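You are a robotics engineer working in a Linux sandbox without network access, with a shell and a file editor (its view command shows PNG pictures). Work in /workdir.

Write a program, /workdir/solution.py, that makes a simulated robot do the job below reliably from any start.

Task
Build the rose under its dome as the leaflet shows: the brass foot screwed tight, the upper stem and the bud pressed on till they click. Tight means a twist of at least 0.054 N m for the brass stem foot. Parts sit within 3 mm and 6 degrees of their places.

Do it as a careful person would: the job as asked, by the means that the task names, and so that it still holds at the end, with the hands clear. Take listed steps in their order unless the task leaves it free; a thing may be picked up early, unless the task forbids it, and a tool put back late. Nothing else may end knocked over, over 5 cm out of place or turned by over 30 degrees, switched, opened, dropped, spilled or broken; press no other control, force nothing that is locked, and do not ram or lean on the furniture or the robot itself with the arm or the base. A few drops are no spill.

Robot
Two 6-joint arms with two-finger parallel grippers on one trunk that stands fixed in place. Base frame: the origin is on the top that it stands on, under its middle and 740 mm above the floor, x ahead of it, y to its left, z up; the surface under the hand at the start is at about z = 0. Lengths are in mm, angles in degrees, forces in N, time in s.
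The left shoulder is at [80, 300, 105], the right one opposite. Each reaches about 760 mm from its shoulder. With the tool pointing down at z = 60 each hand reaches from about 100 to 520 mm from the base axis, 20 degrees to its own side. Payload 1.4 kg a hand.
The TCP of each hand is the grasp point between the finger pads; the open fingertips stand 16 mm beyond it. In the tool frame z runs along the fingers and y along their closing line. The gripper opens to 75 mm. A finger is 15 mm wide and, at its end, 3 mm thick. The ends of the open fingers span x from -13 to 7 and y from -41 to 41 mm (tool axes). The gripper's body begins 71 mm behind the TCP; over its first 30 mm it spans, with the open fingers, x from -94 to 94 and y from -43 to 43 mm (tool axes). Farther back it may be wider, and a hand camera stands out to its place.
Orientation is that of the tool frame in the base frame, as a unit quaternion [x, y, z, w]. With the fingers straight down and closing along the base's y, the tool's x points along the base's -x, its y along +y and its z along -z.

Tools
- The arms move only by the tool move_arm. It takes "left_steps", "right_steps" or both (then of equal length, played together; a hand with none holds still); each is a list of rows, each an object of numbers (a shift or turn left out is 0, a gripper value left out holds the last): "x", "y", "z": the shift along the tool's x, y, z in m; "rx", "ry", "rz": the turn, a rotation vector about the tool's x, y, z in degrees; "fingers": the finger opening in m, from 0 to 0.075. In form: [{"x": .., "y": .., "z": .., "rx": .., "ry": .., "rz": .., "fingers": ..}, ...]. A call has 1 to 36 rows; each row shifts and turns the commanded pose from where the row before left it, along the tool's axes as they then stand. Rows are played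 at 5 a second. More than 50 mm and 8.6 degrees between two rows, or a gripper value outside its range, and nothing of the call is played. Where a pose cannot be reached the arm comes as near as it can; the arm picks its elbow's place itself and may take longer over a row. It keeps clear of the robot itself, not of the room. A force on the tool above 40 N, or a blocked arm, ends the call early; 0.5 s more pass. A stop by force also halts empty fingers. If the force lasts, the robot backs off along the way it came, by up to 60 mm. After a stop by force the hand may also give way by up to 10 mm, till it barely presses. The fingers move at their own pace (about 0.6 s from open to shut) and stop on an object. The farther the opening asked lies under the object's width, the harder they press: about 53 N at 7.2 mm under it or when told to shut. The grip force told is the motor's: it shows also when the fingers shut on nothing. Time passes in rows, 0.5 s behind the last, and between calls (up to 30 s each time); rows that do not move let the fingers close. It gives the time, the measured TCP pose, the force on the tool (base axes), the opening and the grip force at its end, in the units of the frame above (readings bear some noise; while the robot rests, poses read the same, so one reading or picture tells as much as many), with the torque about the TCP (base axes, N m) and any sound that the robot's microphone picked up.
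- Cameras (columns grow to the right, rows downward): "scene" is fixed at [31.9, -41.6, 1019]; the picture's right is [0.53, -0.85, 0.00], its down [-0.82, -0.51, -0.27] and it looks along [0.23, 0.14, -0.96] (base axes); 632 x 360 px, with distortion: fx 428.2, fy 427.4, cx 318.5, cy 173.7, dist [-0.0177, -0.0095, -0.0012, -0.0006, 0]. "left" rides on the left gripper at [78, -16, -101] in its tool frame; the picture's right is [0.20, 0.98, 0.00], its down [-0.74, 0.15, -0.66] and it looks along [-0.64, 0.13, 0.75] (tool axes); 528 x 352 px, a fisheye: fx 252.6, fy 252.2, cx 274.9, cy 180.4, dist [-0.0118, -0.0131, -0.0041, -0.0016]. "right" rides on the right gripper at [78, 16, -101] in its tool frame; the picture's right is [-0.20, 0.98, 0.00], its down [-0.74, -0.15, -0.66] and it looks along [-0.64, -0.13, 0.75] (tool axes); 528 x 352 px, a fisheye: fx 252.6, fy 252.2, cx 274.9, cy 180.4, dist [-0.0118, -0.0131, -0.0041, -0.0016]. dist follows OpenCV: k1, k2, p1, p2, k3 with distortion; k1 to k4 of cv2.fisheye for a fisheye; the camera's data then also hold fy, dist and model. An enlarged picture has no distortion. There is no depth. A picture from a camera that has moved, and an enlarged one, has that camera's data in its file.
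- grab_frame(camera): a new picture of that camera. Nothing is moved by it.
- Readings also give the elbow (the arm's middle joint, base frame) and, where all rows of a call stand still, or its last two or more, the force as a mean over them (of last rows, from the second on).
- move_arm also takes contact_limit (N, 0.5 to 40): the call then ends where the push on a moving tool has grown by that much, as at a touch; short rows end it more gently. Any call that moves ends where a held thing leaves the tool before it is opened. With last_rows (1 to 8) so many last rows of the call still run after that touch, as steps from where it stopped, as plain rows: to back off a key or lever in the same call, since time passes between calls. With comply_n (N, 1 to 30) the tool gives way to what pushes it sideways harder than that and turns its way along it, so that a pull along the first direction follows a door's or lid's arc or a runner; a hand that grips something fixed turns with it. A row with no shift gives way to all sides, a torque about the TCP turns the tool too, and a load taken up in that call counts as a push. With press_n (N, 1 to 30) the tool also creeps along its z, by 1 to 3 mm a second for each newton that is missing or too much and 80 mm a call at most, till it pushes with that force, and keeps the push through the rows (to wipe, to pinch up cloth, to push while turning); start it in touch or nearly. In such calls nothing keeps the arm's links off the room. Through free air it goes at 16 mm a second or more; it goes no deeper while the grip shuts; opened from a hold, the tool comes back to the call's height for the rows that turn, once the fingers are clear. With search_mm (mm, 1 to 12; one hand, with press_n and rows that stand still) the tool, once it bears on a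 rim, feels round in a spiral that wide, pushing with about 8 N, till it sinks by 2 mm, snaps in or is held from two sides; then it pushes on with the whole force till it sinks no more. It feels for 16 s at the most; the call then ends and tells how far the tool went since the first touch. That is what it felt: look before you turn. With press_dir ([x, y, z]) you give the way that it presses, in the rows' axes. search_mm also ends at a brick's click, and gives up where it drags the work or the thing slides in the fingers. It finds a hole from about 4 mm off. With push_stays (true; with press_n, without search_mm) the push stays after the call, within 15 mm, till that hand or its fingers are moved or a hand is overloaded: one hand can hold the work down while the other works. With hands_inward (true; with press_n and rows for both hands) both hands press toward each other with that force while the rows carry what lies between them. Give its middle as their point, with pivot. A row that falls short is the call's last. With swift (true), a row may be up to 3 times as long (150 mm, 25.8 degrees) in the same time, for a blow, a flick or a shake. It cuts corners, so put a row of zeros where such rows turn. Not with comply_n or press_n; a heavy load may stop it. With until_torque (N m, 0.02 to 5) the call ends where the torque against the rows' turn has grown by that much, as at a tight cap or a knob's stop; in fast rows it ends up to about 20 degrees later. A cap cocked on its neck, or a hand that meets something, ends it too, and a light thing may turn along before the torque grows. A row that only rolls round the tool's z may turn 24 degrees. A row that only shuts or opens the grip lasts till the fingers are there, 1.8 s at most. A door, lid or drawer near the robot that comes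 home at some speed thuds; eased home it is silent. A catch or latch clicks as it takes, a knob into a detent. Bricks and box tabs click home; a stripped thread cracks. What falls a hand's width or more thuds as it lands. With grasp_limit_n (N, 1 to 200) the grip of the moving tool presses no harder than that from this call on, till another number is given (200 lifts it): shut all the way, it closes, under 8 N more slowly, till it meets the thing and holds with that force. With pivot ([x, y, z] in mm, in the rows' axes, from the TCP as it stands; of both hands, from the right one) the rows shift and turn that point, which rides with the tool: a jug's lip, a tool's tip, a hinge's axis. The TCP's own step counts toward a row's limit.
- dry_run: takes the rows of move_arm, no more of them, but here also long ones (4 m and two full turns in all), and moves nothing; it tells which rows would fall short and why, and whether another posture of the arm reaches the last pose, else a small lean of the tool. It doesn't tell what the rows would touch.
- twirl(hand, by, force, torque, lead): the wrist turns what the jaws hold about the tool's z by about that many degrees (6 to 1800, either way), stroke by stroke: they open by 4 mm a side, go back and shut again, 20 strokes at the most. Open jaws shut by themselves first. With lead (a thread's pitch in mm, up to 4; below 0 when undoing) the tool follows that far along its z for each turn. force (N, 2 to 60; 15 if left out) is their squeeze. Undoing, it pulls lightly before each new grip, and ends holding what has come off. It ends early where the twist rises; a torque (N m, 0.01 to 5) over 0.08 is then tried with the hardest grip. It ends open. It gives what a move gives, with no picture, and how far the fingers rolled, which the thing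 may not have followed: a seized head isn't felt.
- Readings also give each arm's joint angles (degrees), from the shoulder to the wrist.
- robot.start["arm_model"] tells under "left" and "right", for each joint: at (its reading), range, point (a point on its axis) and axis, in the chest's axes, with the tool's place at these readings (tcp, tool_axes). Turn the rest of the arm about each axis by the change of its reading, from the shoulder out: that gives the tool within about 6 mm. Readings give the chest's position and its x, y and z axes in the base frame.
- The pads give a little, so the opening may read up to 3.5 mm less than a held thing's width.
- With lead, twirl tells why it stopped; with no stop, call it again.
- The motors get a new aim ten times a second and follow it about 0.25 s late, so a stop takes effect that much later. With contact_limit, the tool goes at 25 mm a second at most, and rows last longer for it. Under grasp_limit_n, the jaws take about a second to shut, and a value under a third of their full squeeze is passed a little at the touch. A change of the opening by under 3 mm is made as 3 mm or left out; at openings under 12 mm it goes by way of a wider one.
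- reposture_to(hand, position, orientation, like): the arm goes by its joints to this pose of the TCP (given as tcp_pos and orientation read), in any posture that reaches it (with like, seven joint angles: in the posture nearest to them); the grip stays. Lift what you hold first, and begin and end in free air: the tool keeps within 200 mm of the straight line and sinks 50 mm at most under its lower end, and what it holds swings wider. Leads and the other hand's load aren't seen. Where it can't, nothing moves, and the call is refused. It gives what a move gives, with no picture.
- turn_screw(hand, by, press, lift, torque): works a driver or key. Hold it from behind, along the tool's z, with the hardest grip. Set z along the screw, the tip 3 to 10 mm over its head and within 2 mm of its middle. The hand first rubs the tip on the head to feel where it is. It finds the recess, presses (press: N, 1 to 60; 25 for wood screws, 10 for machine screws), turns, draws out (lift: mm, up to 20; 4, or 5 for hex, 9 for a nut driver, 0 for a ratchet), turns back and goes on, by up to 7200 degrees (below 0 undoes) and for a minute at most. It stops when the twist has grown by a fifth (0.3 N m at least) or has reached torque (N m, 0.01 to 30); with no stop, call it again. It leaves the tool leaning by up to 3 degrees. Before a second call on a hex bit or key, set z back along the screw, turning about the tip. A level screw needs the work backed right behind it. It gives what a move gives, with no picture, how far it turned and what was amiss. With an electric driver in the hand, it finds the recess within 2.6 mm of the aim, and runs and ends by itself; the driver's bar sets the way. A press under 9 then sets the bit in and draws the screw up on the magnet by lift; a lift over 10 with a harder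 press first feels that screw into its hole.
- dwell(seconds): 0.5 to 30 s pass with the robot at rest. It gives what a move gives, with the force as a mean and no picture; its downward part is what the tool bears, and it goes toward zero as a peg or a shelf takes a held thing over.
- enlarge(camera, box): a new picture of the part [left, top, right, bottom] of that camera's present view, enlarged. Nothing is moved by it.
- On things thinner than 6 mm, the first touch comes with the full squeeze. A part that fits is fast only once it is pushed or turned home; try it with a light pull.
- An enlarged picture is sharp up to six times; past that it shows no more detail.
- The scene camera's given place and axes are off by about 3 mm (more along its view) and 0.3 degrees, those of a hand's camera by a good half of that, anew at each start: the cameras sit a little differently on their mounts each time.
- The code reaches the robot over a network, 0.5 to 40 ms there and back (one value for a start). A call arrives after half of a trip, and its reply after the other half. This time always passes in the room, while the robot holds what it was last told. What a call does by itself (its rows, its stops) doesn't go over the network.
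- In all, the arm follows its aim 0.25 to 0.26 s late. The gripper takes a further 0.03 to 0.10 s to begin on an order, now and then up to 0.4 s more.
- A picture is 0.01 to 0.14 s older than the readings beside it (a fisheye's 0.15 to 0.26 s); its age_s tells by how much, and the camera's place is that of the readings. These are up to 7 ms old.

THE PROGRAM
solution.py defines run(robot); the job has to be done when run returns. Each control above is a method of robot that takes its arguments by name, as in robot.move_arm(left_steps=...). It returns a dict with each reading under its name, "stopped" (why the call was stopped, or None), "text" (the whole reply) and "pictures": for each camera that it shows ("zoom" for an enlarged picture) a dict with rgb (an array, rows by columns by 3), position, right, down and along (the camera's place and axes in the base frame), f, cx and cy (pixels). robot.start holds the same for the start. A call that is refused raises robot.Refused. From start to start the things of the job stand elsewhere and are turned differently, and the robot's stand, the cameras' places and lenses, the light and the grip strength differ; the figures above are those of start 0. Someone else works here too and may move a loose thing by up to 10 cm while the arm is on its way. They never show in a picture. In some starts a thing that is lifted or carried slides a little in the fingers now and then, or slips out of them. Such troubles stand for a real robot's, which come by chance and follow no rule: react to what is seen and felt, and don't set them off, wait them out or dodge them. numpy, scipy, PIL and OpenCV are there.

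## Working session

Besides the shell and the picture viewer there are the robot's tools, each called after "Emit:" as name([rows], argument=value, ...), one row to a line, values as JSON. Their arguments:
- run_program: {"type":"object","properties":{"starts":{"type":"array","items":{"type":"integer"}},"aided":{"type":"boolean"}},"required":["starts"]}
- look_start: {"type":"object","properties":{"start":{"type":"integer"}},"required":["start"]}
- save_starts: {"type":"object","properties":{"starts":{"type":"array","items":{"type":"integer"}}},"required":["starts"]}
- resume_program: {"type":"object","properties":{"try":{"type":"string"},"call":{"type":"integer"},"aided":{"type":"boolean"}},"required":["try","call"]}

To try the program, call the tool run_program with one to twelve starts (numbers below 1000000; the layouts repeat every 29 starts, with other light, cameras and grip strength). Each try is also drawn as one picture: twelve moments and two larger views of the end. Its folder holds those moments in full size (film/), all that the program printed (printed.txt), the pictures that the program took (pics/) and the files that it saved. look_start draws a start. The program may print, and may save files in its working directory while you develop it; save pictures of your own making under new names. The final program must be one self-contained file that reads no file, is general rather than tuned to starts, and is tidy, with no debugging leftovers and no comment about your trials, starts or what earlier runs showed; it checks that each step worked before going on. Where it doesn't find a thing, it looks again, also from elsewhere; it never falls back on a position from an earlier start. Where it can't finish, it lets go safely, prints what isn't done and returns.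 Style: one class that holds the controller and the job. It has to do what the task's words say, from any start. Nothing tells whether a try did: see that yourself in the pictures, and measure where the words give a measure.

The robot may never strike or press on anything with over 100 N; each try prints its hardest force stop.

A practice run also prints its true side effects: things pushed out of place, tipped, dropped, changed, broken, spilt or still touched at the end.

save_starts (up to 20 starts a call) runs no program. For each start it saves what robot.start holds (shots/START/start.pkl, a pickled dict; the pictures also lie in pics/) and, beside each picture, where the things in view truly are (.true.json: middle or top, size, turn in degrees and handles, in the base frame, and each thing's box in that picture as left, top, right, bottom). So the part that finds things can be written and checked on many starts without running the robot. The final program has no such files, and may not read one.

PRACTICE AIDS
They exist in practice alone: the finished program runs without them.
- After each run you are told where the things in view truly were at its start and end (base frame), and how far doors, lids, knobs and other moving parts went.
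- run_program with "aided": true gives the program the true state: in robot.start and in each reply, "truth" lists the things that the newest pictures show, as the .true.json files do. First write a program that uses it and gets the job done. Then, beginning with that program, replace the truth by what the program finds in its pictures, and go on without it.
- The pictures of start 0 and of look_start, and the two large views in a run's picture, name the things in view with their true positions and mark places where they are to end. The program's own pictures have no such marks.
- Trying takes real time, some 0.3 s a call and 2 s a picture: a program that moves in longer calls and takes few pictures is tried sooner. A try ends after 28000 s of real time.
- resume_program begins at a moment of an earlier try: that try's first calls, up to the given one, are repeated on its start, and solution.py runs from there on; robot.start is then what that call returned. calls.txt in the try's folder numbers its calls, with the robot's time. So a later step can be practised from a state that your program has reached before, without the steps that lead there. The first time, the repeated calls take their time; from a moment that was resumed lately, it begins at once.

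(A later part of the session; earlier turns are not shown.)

View /workdir/tmp/m1.png

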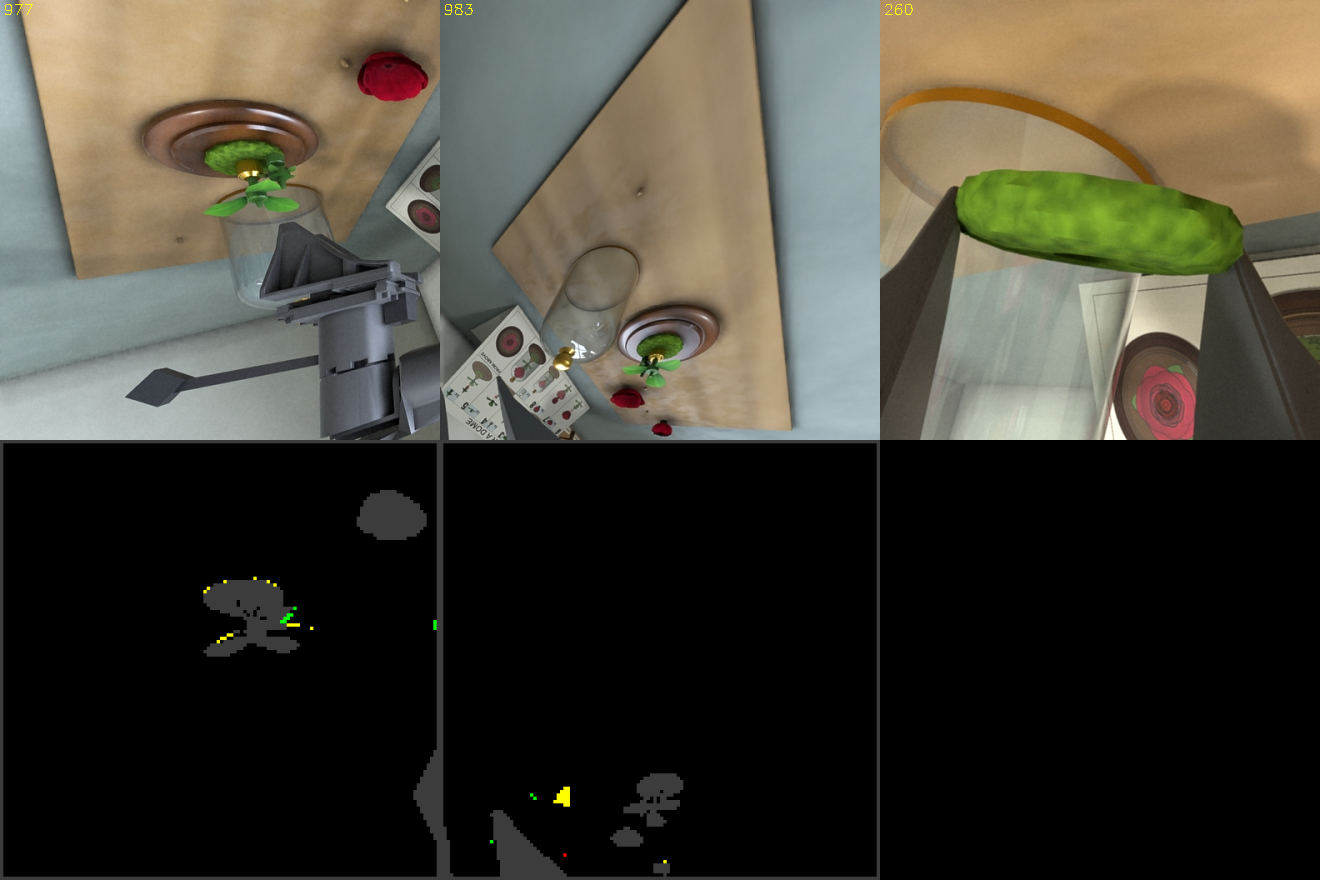

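```bash
cd /workdir && wc -l src/*.py
```

```text
   267 src/a_geometry.py
   149 src/b_parts.py
   392 src/c_vision.py
   382 src/d_motion.py
   267 src/e_look.py
   203 src/f_find.py
   135 src/g_plan.py
   290 src/h_handle.py
   115 src/i_job.py
  2200 total
```

```bash
cd /workdir && cat src/g_plan.py
```

```text
    # ---- Planning ----

    def whim(self, scores):
        """Chance that is added to feasible choices: the more, the oftener the same trouble has come."""
        return self.random.uniform(0, min(6 * self.repeats ** 2, 90), np.shape(scores)) * (np.asarray(scores) > 2)

    def rate(self, hand, poses, back=STANDOFF, lift=LIFT, **options):
        """How roomy each tool pose is, drawn back and lifted as well; below zero it can't be taken."""
        score = np.full(len(poses), 30.)
        for way in (poses, shifted(poses, lift * UP), backed(poses, back)):
            live = np.flatnonzero(score > 0)
            q, gap = self.room(hand, way[live], planned=True, **options)
            spare = np.minimum(gap - 4, 2.5 * (self.joint_margin(hand, q) - 3.5))
            spare = np.minimum(spare, 30 - 0.1 * np.nan_to_num(abs(q[:, 4:] - [90, 0]).sum(1)))
            score[live] = np.minimum(score[live], spare)
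        return score

    def rate_seat(self, hand, name, grasp, ignore=()):
        """The best score with which a part in this grasp goes on its seat, and the tool's pose there."""
        shape, poses = PARTS[name], self.seat(name) @ pose(turn(2, SPINS)) @ grasp
        scores = self.rate(hand, poses, lift=shape.entry + 16, opening=shape.grip.release, ignore=[name, *ignore])
        return scores.max(), poses[(scores + self.whim(scores) / 2).argmax()]

    def plan_pick(self, name, T, ignore=()):
        """The best way to take a part at pose T.

        It is direct if an upright part can then go on its seat, or another one can be handed over."""
        shape, plans, upright = PARTS[name], [], tilt_of(T) < 45
        if upright:
            ways = [(shape.grip, shape.tilts, True), (shape.grip, (-24, -12, 0, 24, 36, 48), False)]
        else:
            ways = [(shape.below, np.arange(-75, -256, -10), True), (shape.grip, np.arange(50, 311, 10), False)]
        for hand, (grip, tilts, direct) in product(HANDS, ways):
            spins = SPINS[::3] if name == 'leaf' else SPINS if upright else np.arange(0, 360, 4)
            grasps = grasp_pose(grip, *grid(tilts, spins))
            poses, scores = T @ grasps, np.full(len(grasps), -99.)
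            down = poses[:, 2, 2] < -0.25
            scores[down] = self.rate(hand, poses[down], opening=grip.opening, ignore=[name, *ignore])
            scores = scores.reshape(len(tilts), -1)
            for rank, tilt in enumerate(tilts):
                if name == 'leaf':
                    on_blade = spins % 120 != 60 if tilt else spins % 60 != 0
                    scores[rank, on_blade] = np.minimum(scores[rank, on_blade] - 2, 0.05 * scores[rank, on_blade] - 6)
                k = rank * len(spins) + (scores[rank] + self.whim(scores[rank]) / 3).argmax()
                score = scores.flat[k]
                if upright and direct and score > 0:
                    score = min(score, self.rate_seat(hand, name, grasps[k], ignore)[0])
                cost = 1.8 * rank if upright and direct else 0.08 * angle_between(poses[k, :3, 2], -UP)
                cost += 0.3 * max(0, 28 - abs(tilt + 180))
                bonus = 30 + direct * (30 if upright or name in self.parked else min(2 * score, 30))
                worth = min(score, AMPLE) + 0.1 * score - cost + bonus * (score > 0)
                plans.append(SimpleNamespace(name=name, hand=hand, grip=grip, grasp=grasps[k], score=score, worth=worth,
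                                             direct=direct and score > 0))
                plans[-1].tilt = tilt  # dev
        return max(plans, key=lambda plan: plan.worth + self.whim(plan.score))

    def free_spots(self, name):
        """Places on the board for a part, and how much room it has at each."""
        x, y = grid(np.arange(-110, 111, 22), np.arange(-286, 287, 22))
        radius, local = max(PARTS[name].radius, 25), np.c_[x, y]
        inside = (abs(local) < BOARD_HALF[:2] - radius - 12).all(1)
        inside &= norm(local[:, None] - BOARD_PEGS).min(1) > radius + 12
        spots = apply(self.board, np.c_[local, np.full(len(x), BOARD_TOP)][inside])
        gaps = self.thing_distances(spots + 10 * UP, set(self.things) - {name}) - radius
        return spots[gaps > 10], gaps[gaps > 10]

    def plan_parking(self, hand):
        """A pose on the board for the load, best a near one from which the work can go on."""
        load, best = self.held[hand], (-np.inf, None)
        spots, gaps = self.free_spots(load.name)
        poses = pose(turn(2, SPINS[::3]), spots[:, None]) @ load.rest
        scores = self.rate(hand, poses.reshape(-1, 4, 4) @ inverse(load.pose), opening=load.grip.release)
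        scores = scores.reshape(len(spots), -1)
        scores = np.where(scores > 0, np.minimum(scores, AMPLE) + self.random.uniform(0, 2, scores.shape), -999)
        worth = scores.max(1) - 0.02 * norm(spots - self.tool(hand)[:3, 3])
        worth += 0.3 * np.minimum(gaps, 150) if load.name == 'dome' else 0.15 * np.minimum(gaps, 50)
        order = np.argsort(-worth - self.random.uniform(0, 5, len(spots)))
        for k in order[worth[order] > -500][:20]:
            T = poses[k, scores[k].argmax()]
            onward = self.plan_pick(load.name, T)
            best = max(best, (worth[k] + onward.worth, T), key=lambda item: item[0])
            if onward.direct and onward.score > 10:
                break
        if best[1] is None:
            raise RuntimeError('no place to put the %s down' % PARTS[load.name].title)
        self.note('parking', load.name, best[1][:3, 3], best[0])  # dev
        return best[1]

    def plan_meeting(self, giver, count=12000):
        """A low pose for the load at which the other hand can take it from its top, and that hand's grasp."""
        taker, load = OTHER[giver], self.held[giver]
        grip = PARTS[load.name].above
        tilts, spins = grid((0, 12, 24), SPINS[::6] if load.name == 'leaf' else SPINS[::2])
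        grasps = grasp_pose(grip, tilts, spins)
        mine, theirs = hand_spheres(giver, load.grip.release), hand_spheres(taker, grip.opening)
        apart = sphere_gap(apply(inverse(load.pose), mine[0]), mine[1], apply(grasps, theirs[0]), theirs[1])
        attitudes = Rotation.from_quat(self.random.normal(size=(count, 4))).as_matrix()
        attitudes *= np.where(attitudes[:, 2:, 2:] > 0.2, [1, -1, -1], 1)
        places = self.random.uniform(size=(count, 3)) ** [1, 1, 1.7]
        giving = pose(attitudes, [170, -220, 55] + places * [270, 440, 260])
        room = self.rate(giver, giving, 50, 10, opening=load.grip.release) - 6
        m, k = [a.astype(int) for a in grid(np.flatnonzero(room > 0), np.flatnonzero(apart > min(8, apart.max() - 1)))]
        taking = giving[m] @ load.pose @ grasps[k]
        q = self.solve(taker, taking)
        worth = 0.5 * np.minimum(apart[k], 20) - 0.06 * giving[m, 2, 3] - 0.25 * tilts[k]
        score = np.minimum(room[m], 2.5 * self.joint_margin(taker, q) - 15)
        few = np.argsort(-np.where(score > 0, worth + np.minimum(score, AMPLE), -999))[:1000]
        arms = self.spheres(giver, self.solve(giver, giving[m[few]]), 30, None), self.spheres(taker, q[few], 30, None)
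        gap = sphere_gap(*[a for centres, radii, _ in arms for a in (centres[:, radii > 20], radii[radii > 20])])
        score = np.fmin(np.minimum(score[few], self.rate(taker, taking[few], 70, 10, opening=grip.opening) - 6), gap - 10)
        best = few[np.where(score > 0, np.minimum(score, AMPLE) + worth[few], -999).argmax()]
        self.note('meeting', load.name, giving[m[best], :3, 3], 'tilt', tilts[k[best]], 'apart', apart[k[best]], 'n', (score > 0).sum(), score[few == best])  # dev
        if score.max() > 0:
            return giving[m[best]], grasps[k[best]]
        if count > 30000:
            raise RuntimeError('the hands have no place to meet')
        return self.plan_meeting(giver, 3 * count)

    def plan_screwing(self):
        """Hand, tilt and the widest range of spins with which the foot can be held on its seat."""
        options, grip = [], PARTS['foot'].grip
        for hand, tilt in product(HANDS, (0, 6, -6, 12, -12)):
            poses = self.seat('foot', 2) @ grasp_pose(grip, tilt, SPINS)
            free = self.rate(hand, poses, 10, 10, opening=grip.opening, ignore=['foot']) > 4
            roll, run = self.solve(hand, poses)[:, 5], 0
            for k in range(2 * len(SPINS)):
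                joined = abs(roll[k % len(SPINS)] - roll[(k - 1) % len(SPINS)]) < 40
                run = free[k % len(SPINS)] * (run * joined + 1)
                if run > 3:
                    span = 10. * min(run - 1, 17)
                    options.append((span - 6 * abs(tilt) + 2 * self.whim(run), hand, tilt, 10. * k - span, 10. * k))
        if not options:
            raise RuntimeError('no room to turn the foot')
        return max(options)[1:]
```

```bash
cd /workdir && cat src/h_handle.py src/i_job.py
```

```text
    # ---- Taking and placing ----

    def pick(self, hand, name, grip, grasp, standoffs=(STANDOFF, 10)):
        """Closes in on a part by sight and grips it; grasp is the tool's pose in the part's frame."""
        self.grip(hand, grip.opening)
        self.go_to(hand, backed(self.things[name] @ grasp, standoffs[0]))
        for standoff, reach in zip(standoffs, (10, 4, 3)):
            if standoff < standoffs[0]:
                self.slide(hand, backed(self.things[name] @ grasp, standoff), 5)
            self.measure(hand, name, reach, covariance(reach, reach / 2 if self.held[OTHER[hand]] else 1.5, 2, 4))
        self.settle(hand, backed(self.things[name] @ grasp, 5), weights=(1.2, 1.2, 0.8, 0.5, 0.5, 0.15))
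        self.close_on(hand, name, grip, self.things[name] @ grasp)

    def close_on(self, hand, name, grip, tool):
        """Goes the last bit to a tool pose and grips the part there."""
        self.settle(hand, tool, weights=(1.2, 1.2, 1.2, 0.5, 0.5, 0.15), tries=4, learn=False)
        width = self.grip(hand, 0, grip.force)
        self.note('gripped', name, hand, width, 'miss', self.tool(hand)[:3, 3] - tool[:3, 3])  # dev
        if not -4.5 < width - grip.width < 7:
            self.grip(hand, grip.opening)
            raise RuntimeError('the fingers missed the %s' % PARTS[name].title)
        T = self.things.pop(name)
        rest, axis = np.eye(4), T[:3, :3] @ [0, 0, PARTS[name].middle]
        if tilt_of(T) > 45 and not self.held[OTHER[hand]]:
            lowest = (PARTS[name].patches @ T[2, :3]).min()
            rest = pose(T[:3, :3], [-axis[0], -axis[1], -lowest])
        taken = inverse(self.tool(hand)) @ T
        self.held[hand] = SimpleNamespace(name=name, pose=taken, taken=taken, grip=grip, rest=rest, worn=0)

    def lift(self, plan):
        """Takes a part up."""
        hand = plan.hand
        self.note('lift', plan.name, hand, 'tilt', plan.tilt, 'score', plan.score, 'direct', plan.direct)  # dev
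        self.lookout(OTHER[hand])
        self.pick(hand, plan.name, plan.grip, plan.grasp)
        self.slide(hand, shifted(self.tool(hand), LIFT * UP), 5)
        self.measure_load(hand, hand)

    def open_up(self, hand):
        """Lets the load go where it is."""
        load = self.held[hand]
        if not self.held[OTHER[hand]]:
            self.things[load.name] = self.tool(hand) @ load.pose
        self.held[hand] = None
        self.relax(hand)
        self.grip(hand, load.grip.release, 8)

    def let_go(self, hand):
        self.open_up(hand)
        self.slide(hand, backed(self.tool(hand), 8), 2, learn=False)
        self.slide(hand, backed(self.tool(hand), STANDOFF - 8), 5)

    def hand_over(self, giver):
        """Passes a part that is held by its lower end to the other hand, which takes its top."""
        taker, load = OTHER[giver], self.held[giver]
        load.worn += 1
        self.lookout(taker)
        giving, grasp = self.plan_meeting(giver)
        self.go_to(giver, giving)
        self.measure_load(giver, giver)
        self.things[load.name] = self.tool(giver) @ load.pose
        self.pick(taker, load.name, PARTS[load.name].above, grasp, (70, STANDOFF, 10))
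        self.let_go(giver)
        self.measure_load(taker, taker)

    def tool_for(self, hand, T, spun):
        """The tool pose that puts the load at T, turned about its axis as near as can be to the tool pose spun."""
        grasp = self.held[hand].pose
        R = spun[:3, :3] @ grasp[:3, :3]
        return pose(swing(R[:, 2], T[:3, 2]) @ R, T[:3, 3]) @ inverse(grasp)

    def seat(self, name, above=0.):
        return self.things['plinth'] @ pose(None, [0, 0, PARTS[name].seat + above])

    def offset(self, hand, target):
        """Where the load is, counted from a target pose."""
        return (self.tool(hand) @ self.held[hand].pose - target)[:3, 3]

    def round_rose(self, hand):
        """Whether the hand holds the dome, and that stands round the rose."""
        aside, height = np.split(self.offset(hand, self.seat('dome')), [2])
        return self.held[hand].name == 'dome' and norm(aside) < 25 and height < PARTS['dome'].entry

    def nudge(self, hand, T, spun, push=0.):
        """Takes one small step that brings the load toward the pose T."""
        q = self.trim(hand, self.tool_for(hand, T, spun), self.held[hand].pose[:3, 3], (2, 2, 1.2, 0.7, 0.7, 0.1))[1]
        self.follow(hand, np.linspace(self.joints(hand), q, 4)[1:], learn=False, push=push)

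    def lower(self, hand, target, spun, stop, patience):
        """Lowers the load in small steps, and pecks round where it catches; gives the height that is left."""
        height, stuck, aside = self.offset(hand, target)[2], 0, np.zeros(3)
        for _ in range(40 + int(max(height - 25, 0) / 2)):
            if height < stop or stuck >= (patience if height > stop + 2 else min(patience, 3)):
                break
            if not stuck:
                caught = self.offset(hand, target) * [1, 1, 0]
            if stuck > 1 and height > stop + 2:
                aside = caught / 2 + 0.75 * np.sqrt(stuck - 1) * turn(2, 137.5 * stuck)[:, 0]
                self.nudge(hand, shifted(target, (height + 1.5) * UP + aside), spun)
            self.nudge(hand, shifted(target, max(height - 2.5, stop - 1) * UP + aside), spun, min(stuck, 2))
            now = self.offset(hand, target)[2]
            self.note('  down', stuck, self.offset(hand, target), 'ft', self.readings[hand + '_ft_force'])  # dev
            height, stuck = min(height, now), 0 if height - now > 0.7 else stuck + 1
        return height

    def park(self, hand):
        """Puts the load down on a free spot of the board, upright if it is held by its top."""
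        load = self.held[hand]
        if self.round_rose(hand):
            self.lower(hand, self.seat('dome'), self.tool(hand), 1, 2)
            return self.let_go(hand)
        self.lookout(OTHER[hand])
        target = self.plan_parking(hand)
        spun = target @ inverse(load.pose)
        self.go_to(hand, shifted(spun, 25 * UP))
        if load.worn < 5:
            self.measure_load(hand, hand)
        goal = self.tool_for(hand, target, spun)
        self.slide(hand, shifted(goal, 8 * UP), 4)
        self.settle(hand, shifted(goal, 5 * UP), load.pose[:3, 3], (0.4, 0.4, 0.5, 0.7, 0.7, 0.1))
        target[:2, 3] += self.offset(hand, target)[:2]
        self.lower(hand, target, spun, -4, 2)
        self.let_go(hand)
        R = self.things[load.name][:3, :3]
        self.things[load.name] = pose(swing(R[:, 2], target[:3, 2]) @ R, target[:3, 3])
        self.parked.add(load.name)
        self.measure(hand, load.name, 6, covariance(4, 1.5, 1, 5))

    def align(self, hand, eye, spun, above, tolerance):
        """Brings the load over its seat by sight."""
        load = self.held[hand]
        weights, point = np.array([1, 1, 0.27, 0.4, 0.4, 0.07]) / tolerance, load.pose[:3, 3]
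        for _ in range(4):
            self.measure_plinth(eye, [self.measure_load(hand, eye, 0.5)])
            goal, point = self.tool_for(hand, self.seat(load.name, above), spun), load.pose[:3, 3]
            self.note('offset', load.name, self.offset(hand, self.seat(load.name)), tilt_of(self.tool(hand) @ load.pose))  # dev
            if self.trim(hand, goal, point, weights)[0] < 1:
                return
            if norm(goal[:3, 3] - self.tool(hand)[:3, 3]) > 14:
                self.slide(hand, goal, 4)
            self.settle(hand, goal, point, 1.35 * weights)

    def press(self, hand):
        """Pushes the load down with a growing force; tells whether it clicked."""
        self.relax(hand)
        q, unloaded, clicks, force = self.joints(hand), self.aim[hand] - self.biased[hand], self.clicks, 4
        with suppress(RuntimeError):
            while force < 38 and self.clicks == clicks:
                self.play(hand, [unloaded + self.bias(hand, q, force + more) for more in (1, 2, 3, 4, 4, 4)])
                force += 4
                self.note('  press', force, self.readings[hand + '_ft_force'], self.clicks - clicks)  # dev
            self.play(hand, [unloaded + self.bias(hand, q, less) for less in np.linspace(force, 0, 8)])
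        return self.clicks > clicks

    def mount_load(self, hand, spun):
        """Carries the load over its seat, lowers it, presses it home if it has to click, and lets go."""
        load = self.held[hand]
        name, shape = load.name, PARTS[load.name]
        eye = OTHER[hand] if name == 'dome' else hand
        load.worn += 1
        if self.round_rose(hand):
            spun = self.tool(hand)
        else:
            over = self.tool_for(hand, self.seat(name, shape.entry + 16), spun)
            if norm(self.offset(hand, self.seat(name))[:2]) < 15:
                self.slide(hand, shifted(self.tool(hand), (over - self.tool(hand))[2, 3] * UP), 4, learn=False)
            else:
                self.lookout(OTHER[hand])
            self.go_to(hand, over)
        if name == 'dome':
            self.look_at(eye, apply(self.seat(name), 125 * UP), (260, 330), (10, 40))
            for above in (shape.entry + 4, 100, 50):
                if above < self.offset(hand, self.seat(name))[2] + 15:
                    self.align(hand, eye, spun, above, 2.5)
        self.align(hand, eye, spun, *((14, 1.1) if name == 'dome' else (shape.entry + 5, 0.67)))
        clicks = self.clicks
        height = self.lower(hand, self.seat(name), spun, shape.stop, 6 if name == 'dome' else 12)
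        self.note('lowered', name, height)  # dev
        if height > shape.stop + 2:
            raise RuntimeError('the %s does not go down to its seat' % shape.title)
        if name in CLICKING:
            if self.clicks == clicks and not self.press(hand):
                raise RuntimeError('the %s did not click' % shape.title)
            self.built.append(name)
        if self.held[hand]:
            self.let_go(hand)
        if name in self.built:
            return self.set_plinth(self.things['plinth'])
        self.check_seat(eye, name)

    def seat_offset(self, eye, name):
        """Looks at a part on the plinth; gives its pose counted from its seat."""
        self.measure_plinth(eye)
        T = inverse(self.seat(name)) @ self.things.get(name, self.seat(name))
        self.things[name] = self.seat(name, np.clip(T[2, 3], 0, 4)) @ pose(swing(T[:3, 2], UP) @ T[:3, :3])
        self.measure(eye, name, 6, covariance(6 if name == 'dome' else 1.2, 4, 2.5, 8))
        return inverse(self.seat(name)) @ self.things[name]

    def is_seated(self, name):
        T, (height, tilt) = inverse(self.seat(name)) @ self.things[name], SEATED[name]
        return norm(T[:2, 3]) < 4.5 and abs(T[2, 3]) < height and tilt_of(T) < tilt

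    def check_seat(self, eye, name, in_view=True):
        """Counts a part as built once it is seen on its seat, the dome from two sides; in doubt it looks again."""
        shape, needed = PARTS[name], 1 + (name == 'dome')
        for again in (not in_view, True, True):
            self.find('plinth')
            if again:
                self.lookout(OTHER[eye])
                self.look_at(eye, self.seat(name, shape.middle)[:3, 3], np.array([150, 220]) + 1.2 * shape.middle,
                             (15, 45), [self.joints(eye)])
            with suppress(RuntimeError):
                T = self.seat_offset(eye, name)
                self.note('seated', name, T[:3, 3], tilt_of(T))  # dev
                needed -= self.is_seated(name)
            if not needed:
                self.built.append(name)
                return self.set_plinth(self.things['plinth'])
        raise RuntimeError('the %s does not sit right' % shape.title)

    # ---- Screwing ----

    def swing_round(self, hand, tilt, start, end, height, sink=0., **options):
        """Turns the tool about the foot's axis from one spin to another."""
        t = np.linspace(0, 1, 3 + int(abs(end - start) / 6.5))[1:]
        grasps = grasp_pose(PARTS['foot'].grip, tilt, start + (end - start) * t)
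        path = self.solve(hand, self.seat('foot') @ pose(None, (height - sink * t)[:, None] * UP) @ grasps)
        if self.joint_margin(hand, path).min() < -1:
            raise RuntimeError('out of reach for the %s arm' % hand)
        self.follow(hand, path, **options)

    def spin_of(self, hand, near):
        """How the tool is turned about the foot's axis."""
        across = (inverse(self.seat('foot')) @ self.tool(hand))[:3, 1]
        return near + (heading_of(across) + 90 - near) % 360 - 180

    def stroke(self, hand, tilt, spin, end, height, idle):
        """Turns the gripped foot clockwise, near its seat bit by bit; tells whether the twist rose and stayed up.

        idle gathers the twist that is read while the foot runs free. The push keeps the plinth from turning."""
        firm = 0
        while firm == 1 or (not firm and spin > end):
            step = 3 if firm else min(spin - end, 18 if height < 0.9 else 360)
            self.swing_round(hand, tilt, spin, spin - step, height, step / 360, learn=False, push=10)
            spin, height, twist = spin - step, height - step / 360, self.readings[hand + '_moment'][2]
            self.note('  turn', spin, twist, np.median(idle), self.opening(hand))  # dev
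            firm = (firm + 1) * (twist > np.median(idle) + NIP)
            if height > 0.9 or twist < np.median(idle) + NIP / 2:
                idle.append(twist)
        return firm > 1

    def screw(self):
        """Turns the foot home stroke by stroke, till it is felt to be tight and seen to be down."""
        hand, tilt, low, high = self.plan_screwing()
        self.note('screwing', hand, tilt, low, high)  # dev
        grip, idle, tight = copy(PARTS['foot'].grip), [0.07], False
        grasp = grasp_pose(grip, tilt, high)
        self.lookout(OTHER[hand])
        self.grip(hand, grip.opening)
        self.go_to(hand, backed(self.seat('foot') @ grasp, STANDOFF))
        for stroke in range(30):
            height = self.seat_height(hand)
            self.note('stroke', stroke, 'height', height, 'tight', tight, idle[-1])  # dev
            if tight and height < 1.8:
                self.tight = True
                return self.slide(hand, backed(self.tool(hand), STANDOFF), 4)
            if stroke:
                self.swing_round(hand, tilt, self.spin_of(hand, (low + high) / 2), high, height)
            else:
                self.slide(hand, backed(self.seat('foot', height) @ grasp, 5), 4)
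            self.measure_plinth(hand)
            self.things['foot'] = self.seat('foot', height)
            grip.force += 2 * (stroke > 13)
            try:
                self.close_on(hand, 'foot', grip, self.things['foot'] @ grasp)
                tight = self.stroke(hand, tilt, high, low, height, idle)
            finally:
                self.set_plinth(self.things['plinth'])
                if self.held[hand]:
                    self.open_up(hand)
        raise RuntimeError('the foot did not come tight')

    def seat_height(self, hand):
        """How far the foot stands above its seat."""
        self.built.remove('foot')
        try:
            return self.seat_offset(hand, 'foot')[2, 3]
        finally:
            self.built.append('foot')

    # ---- The job ----

    def retract(self, hand):
        """From the start pose back and up, away from whatever stands ahead."""
        self.anchor(hand)
        x, y, z = self.tool(hand)[:3, 3]
        back = pose(DOWNWARD, [max(x - 55, min(x, 230)), y, min(z + 25, 155)])
        up = pose(turn(1, -25) @ DOWNWARD, [np.clip(x - 95, 245, 270), y, 235])
        for goal, stride in ((back, 15), (up, 25)):
            count = 2 + int(norm(goal[:3, 3] - self.tool(hand)[:3, 3]) / stride)
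            self.follow(hand, np.linspace(self.joints(hand), self.solve(hand, goal), count)[1:], 30)

    def withdraw(self):
        """After trouble: empty fingers draw back out of tight places, and a load is lifted clear."""
        if all(self.held.values()):
            self.let_go(next(hand for hand in HANDS if self.held[hand].grip is PARTS[self.held[hand].name].below))
        for hand in sorted(HANDS, key=lambda hand: bool(self.held[hand])):
            load = self.held[hand]
            if load:
                self.things.pop(load.name, None)
            elif self.readings[hand + '_gripper_force'] > 2:
                self.grip(hand, self.opening(hand) + 8, 8)
            for _ in range(3):
                if self.clearance(hand, self.joints(hand)[None])[0] < 10:
                    goal = shifted(self.tool(hand), 15 * UP) if load else backed(self.tool(hand), 15)
                    with suppress(RuntimeError):
                        self.slide(hand, goal, 4, learn=False)

    def fetch(self, name):
        """Takes a part up, or first a loose thing that is in its way."""
        self.find(name)
        T = self.things[name]
        if name in SEATED and self.is_seated(name):
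            return self.check_seat(min(HANDS, key=lambda hand: norm(self.tool(hand)[:3, 3] - T[:3, 3])), name, False)
        plan = self.plan_pick(name, T)
        if plan.score <= 0 or (name in self.parked and not plan.direct):
            for other in set(ORDER) & set(self.things) - {name, *self.built}:
                if self.plan_pick(name, T, [other]).worth > plan.worth + 20:
                    aside = self.plan_pick(other, self.things[other])
                    if aside.score > 0:
                        return self.lift(aside)
        if plan.score < -18:
            del self.things[name]
            raise RuntimeError('the %s cannot be reached' % PARTS[name].title)
        self.lift(plan)

    def advance(self, name):
        """Takes the next step toward having a part on its seat, from whatever state the work is in."""
        hand = next((hand for hand in HANDS if self.held[hand]), None)
        load = hand and self.held[hand]
        self.find('plinth')
        if not load or load.name != 'dome':
            self.find('dome')
        if not load:
            return self.screw() if name in self.built else self.fetch(name)
        if load.name == name and load.worn < 3:
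            if load.grip is PARTS[name].below:
                return self.hand_over(hand)
            score, spun = self.rate_seat(hand, name, inverse(load.pose))
            if load.grip is PARTS[name].grip and tilt_of(load.rest) < 45 and score > 0:
                return self.mount_load(hand, spun)
        load.worn += 1
        self.park(hand)

    def is_done(self, name):
        return name in self.built and (self.tight or name != 'foot')

    def persist(self, step, done=None, patience=14):
        """Repeats a step till its aim is met, or else till it has run through."""
        troubles, self.repeats = [], 0
        for _ in range(50):
            try:
                if done and done():
                    return
                step()
                if not done:
                    return
            except Exception as trouble:
                self.note('TROUBLE', trouble if type(trouble) is RuntimeError else traceback.format_exc(), level=0)  # dev
                troubles.append(str(trouble)[:40])
                self.repeats = troubles.count(troubles[-1])
                if len(troubles) >= patience:
                    raise
                with suppress(RuntimeError):
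                    self.withdraw()
        raise RuntimeError('the work makes no headway')

    def finish(self):
        """Puts down what is still held and takes the hands away."""
        for hand in HANDS:
            with suppress(RuntimeError):
                self.persist(lambda: self.held[hand] and self.park(hand), patience=3)
        for hand in sorted(HANDS, key=lambda hand: -self.tool(hand)[2, 3]):
            with suppress(RuntimeError):
                self.persist(lambda: self.lookout(hand), patience=3)

    def run(self):
        try:
            for hand in HANDS:
                self.persist(lambda: self.retract(hand))
            self.persist(self.survey)
            for name in ORDER:
                self.checkpoint(name)  # dev
                self.persist(self.refresh)
                self.persist(lambda: self.advance(name), lambda: self.is_done(name))
        except Exception as trouble:
            missing = ', '.join(PARTS[name].title for name in ORDER if not self.is_done(name))
            print('Stopped, because %s. Not done: %s.' % (trouble, missing))
        self.finish()
        self.note('END', self.built, level=0)  # dev


def run(robot):
    RoseBuilder(robot).run()
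```

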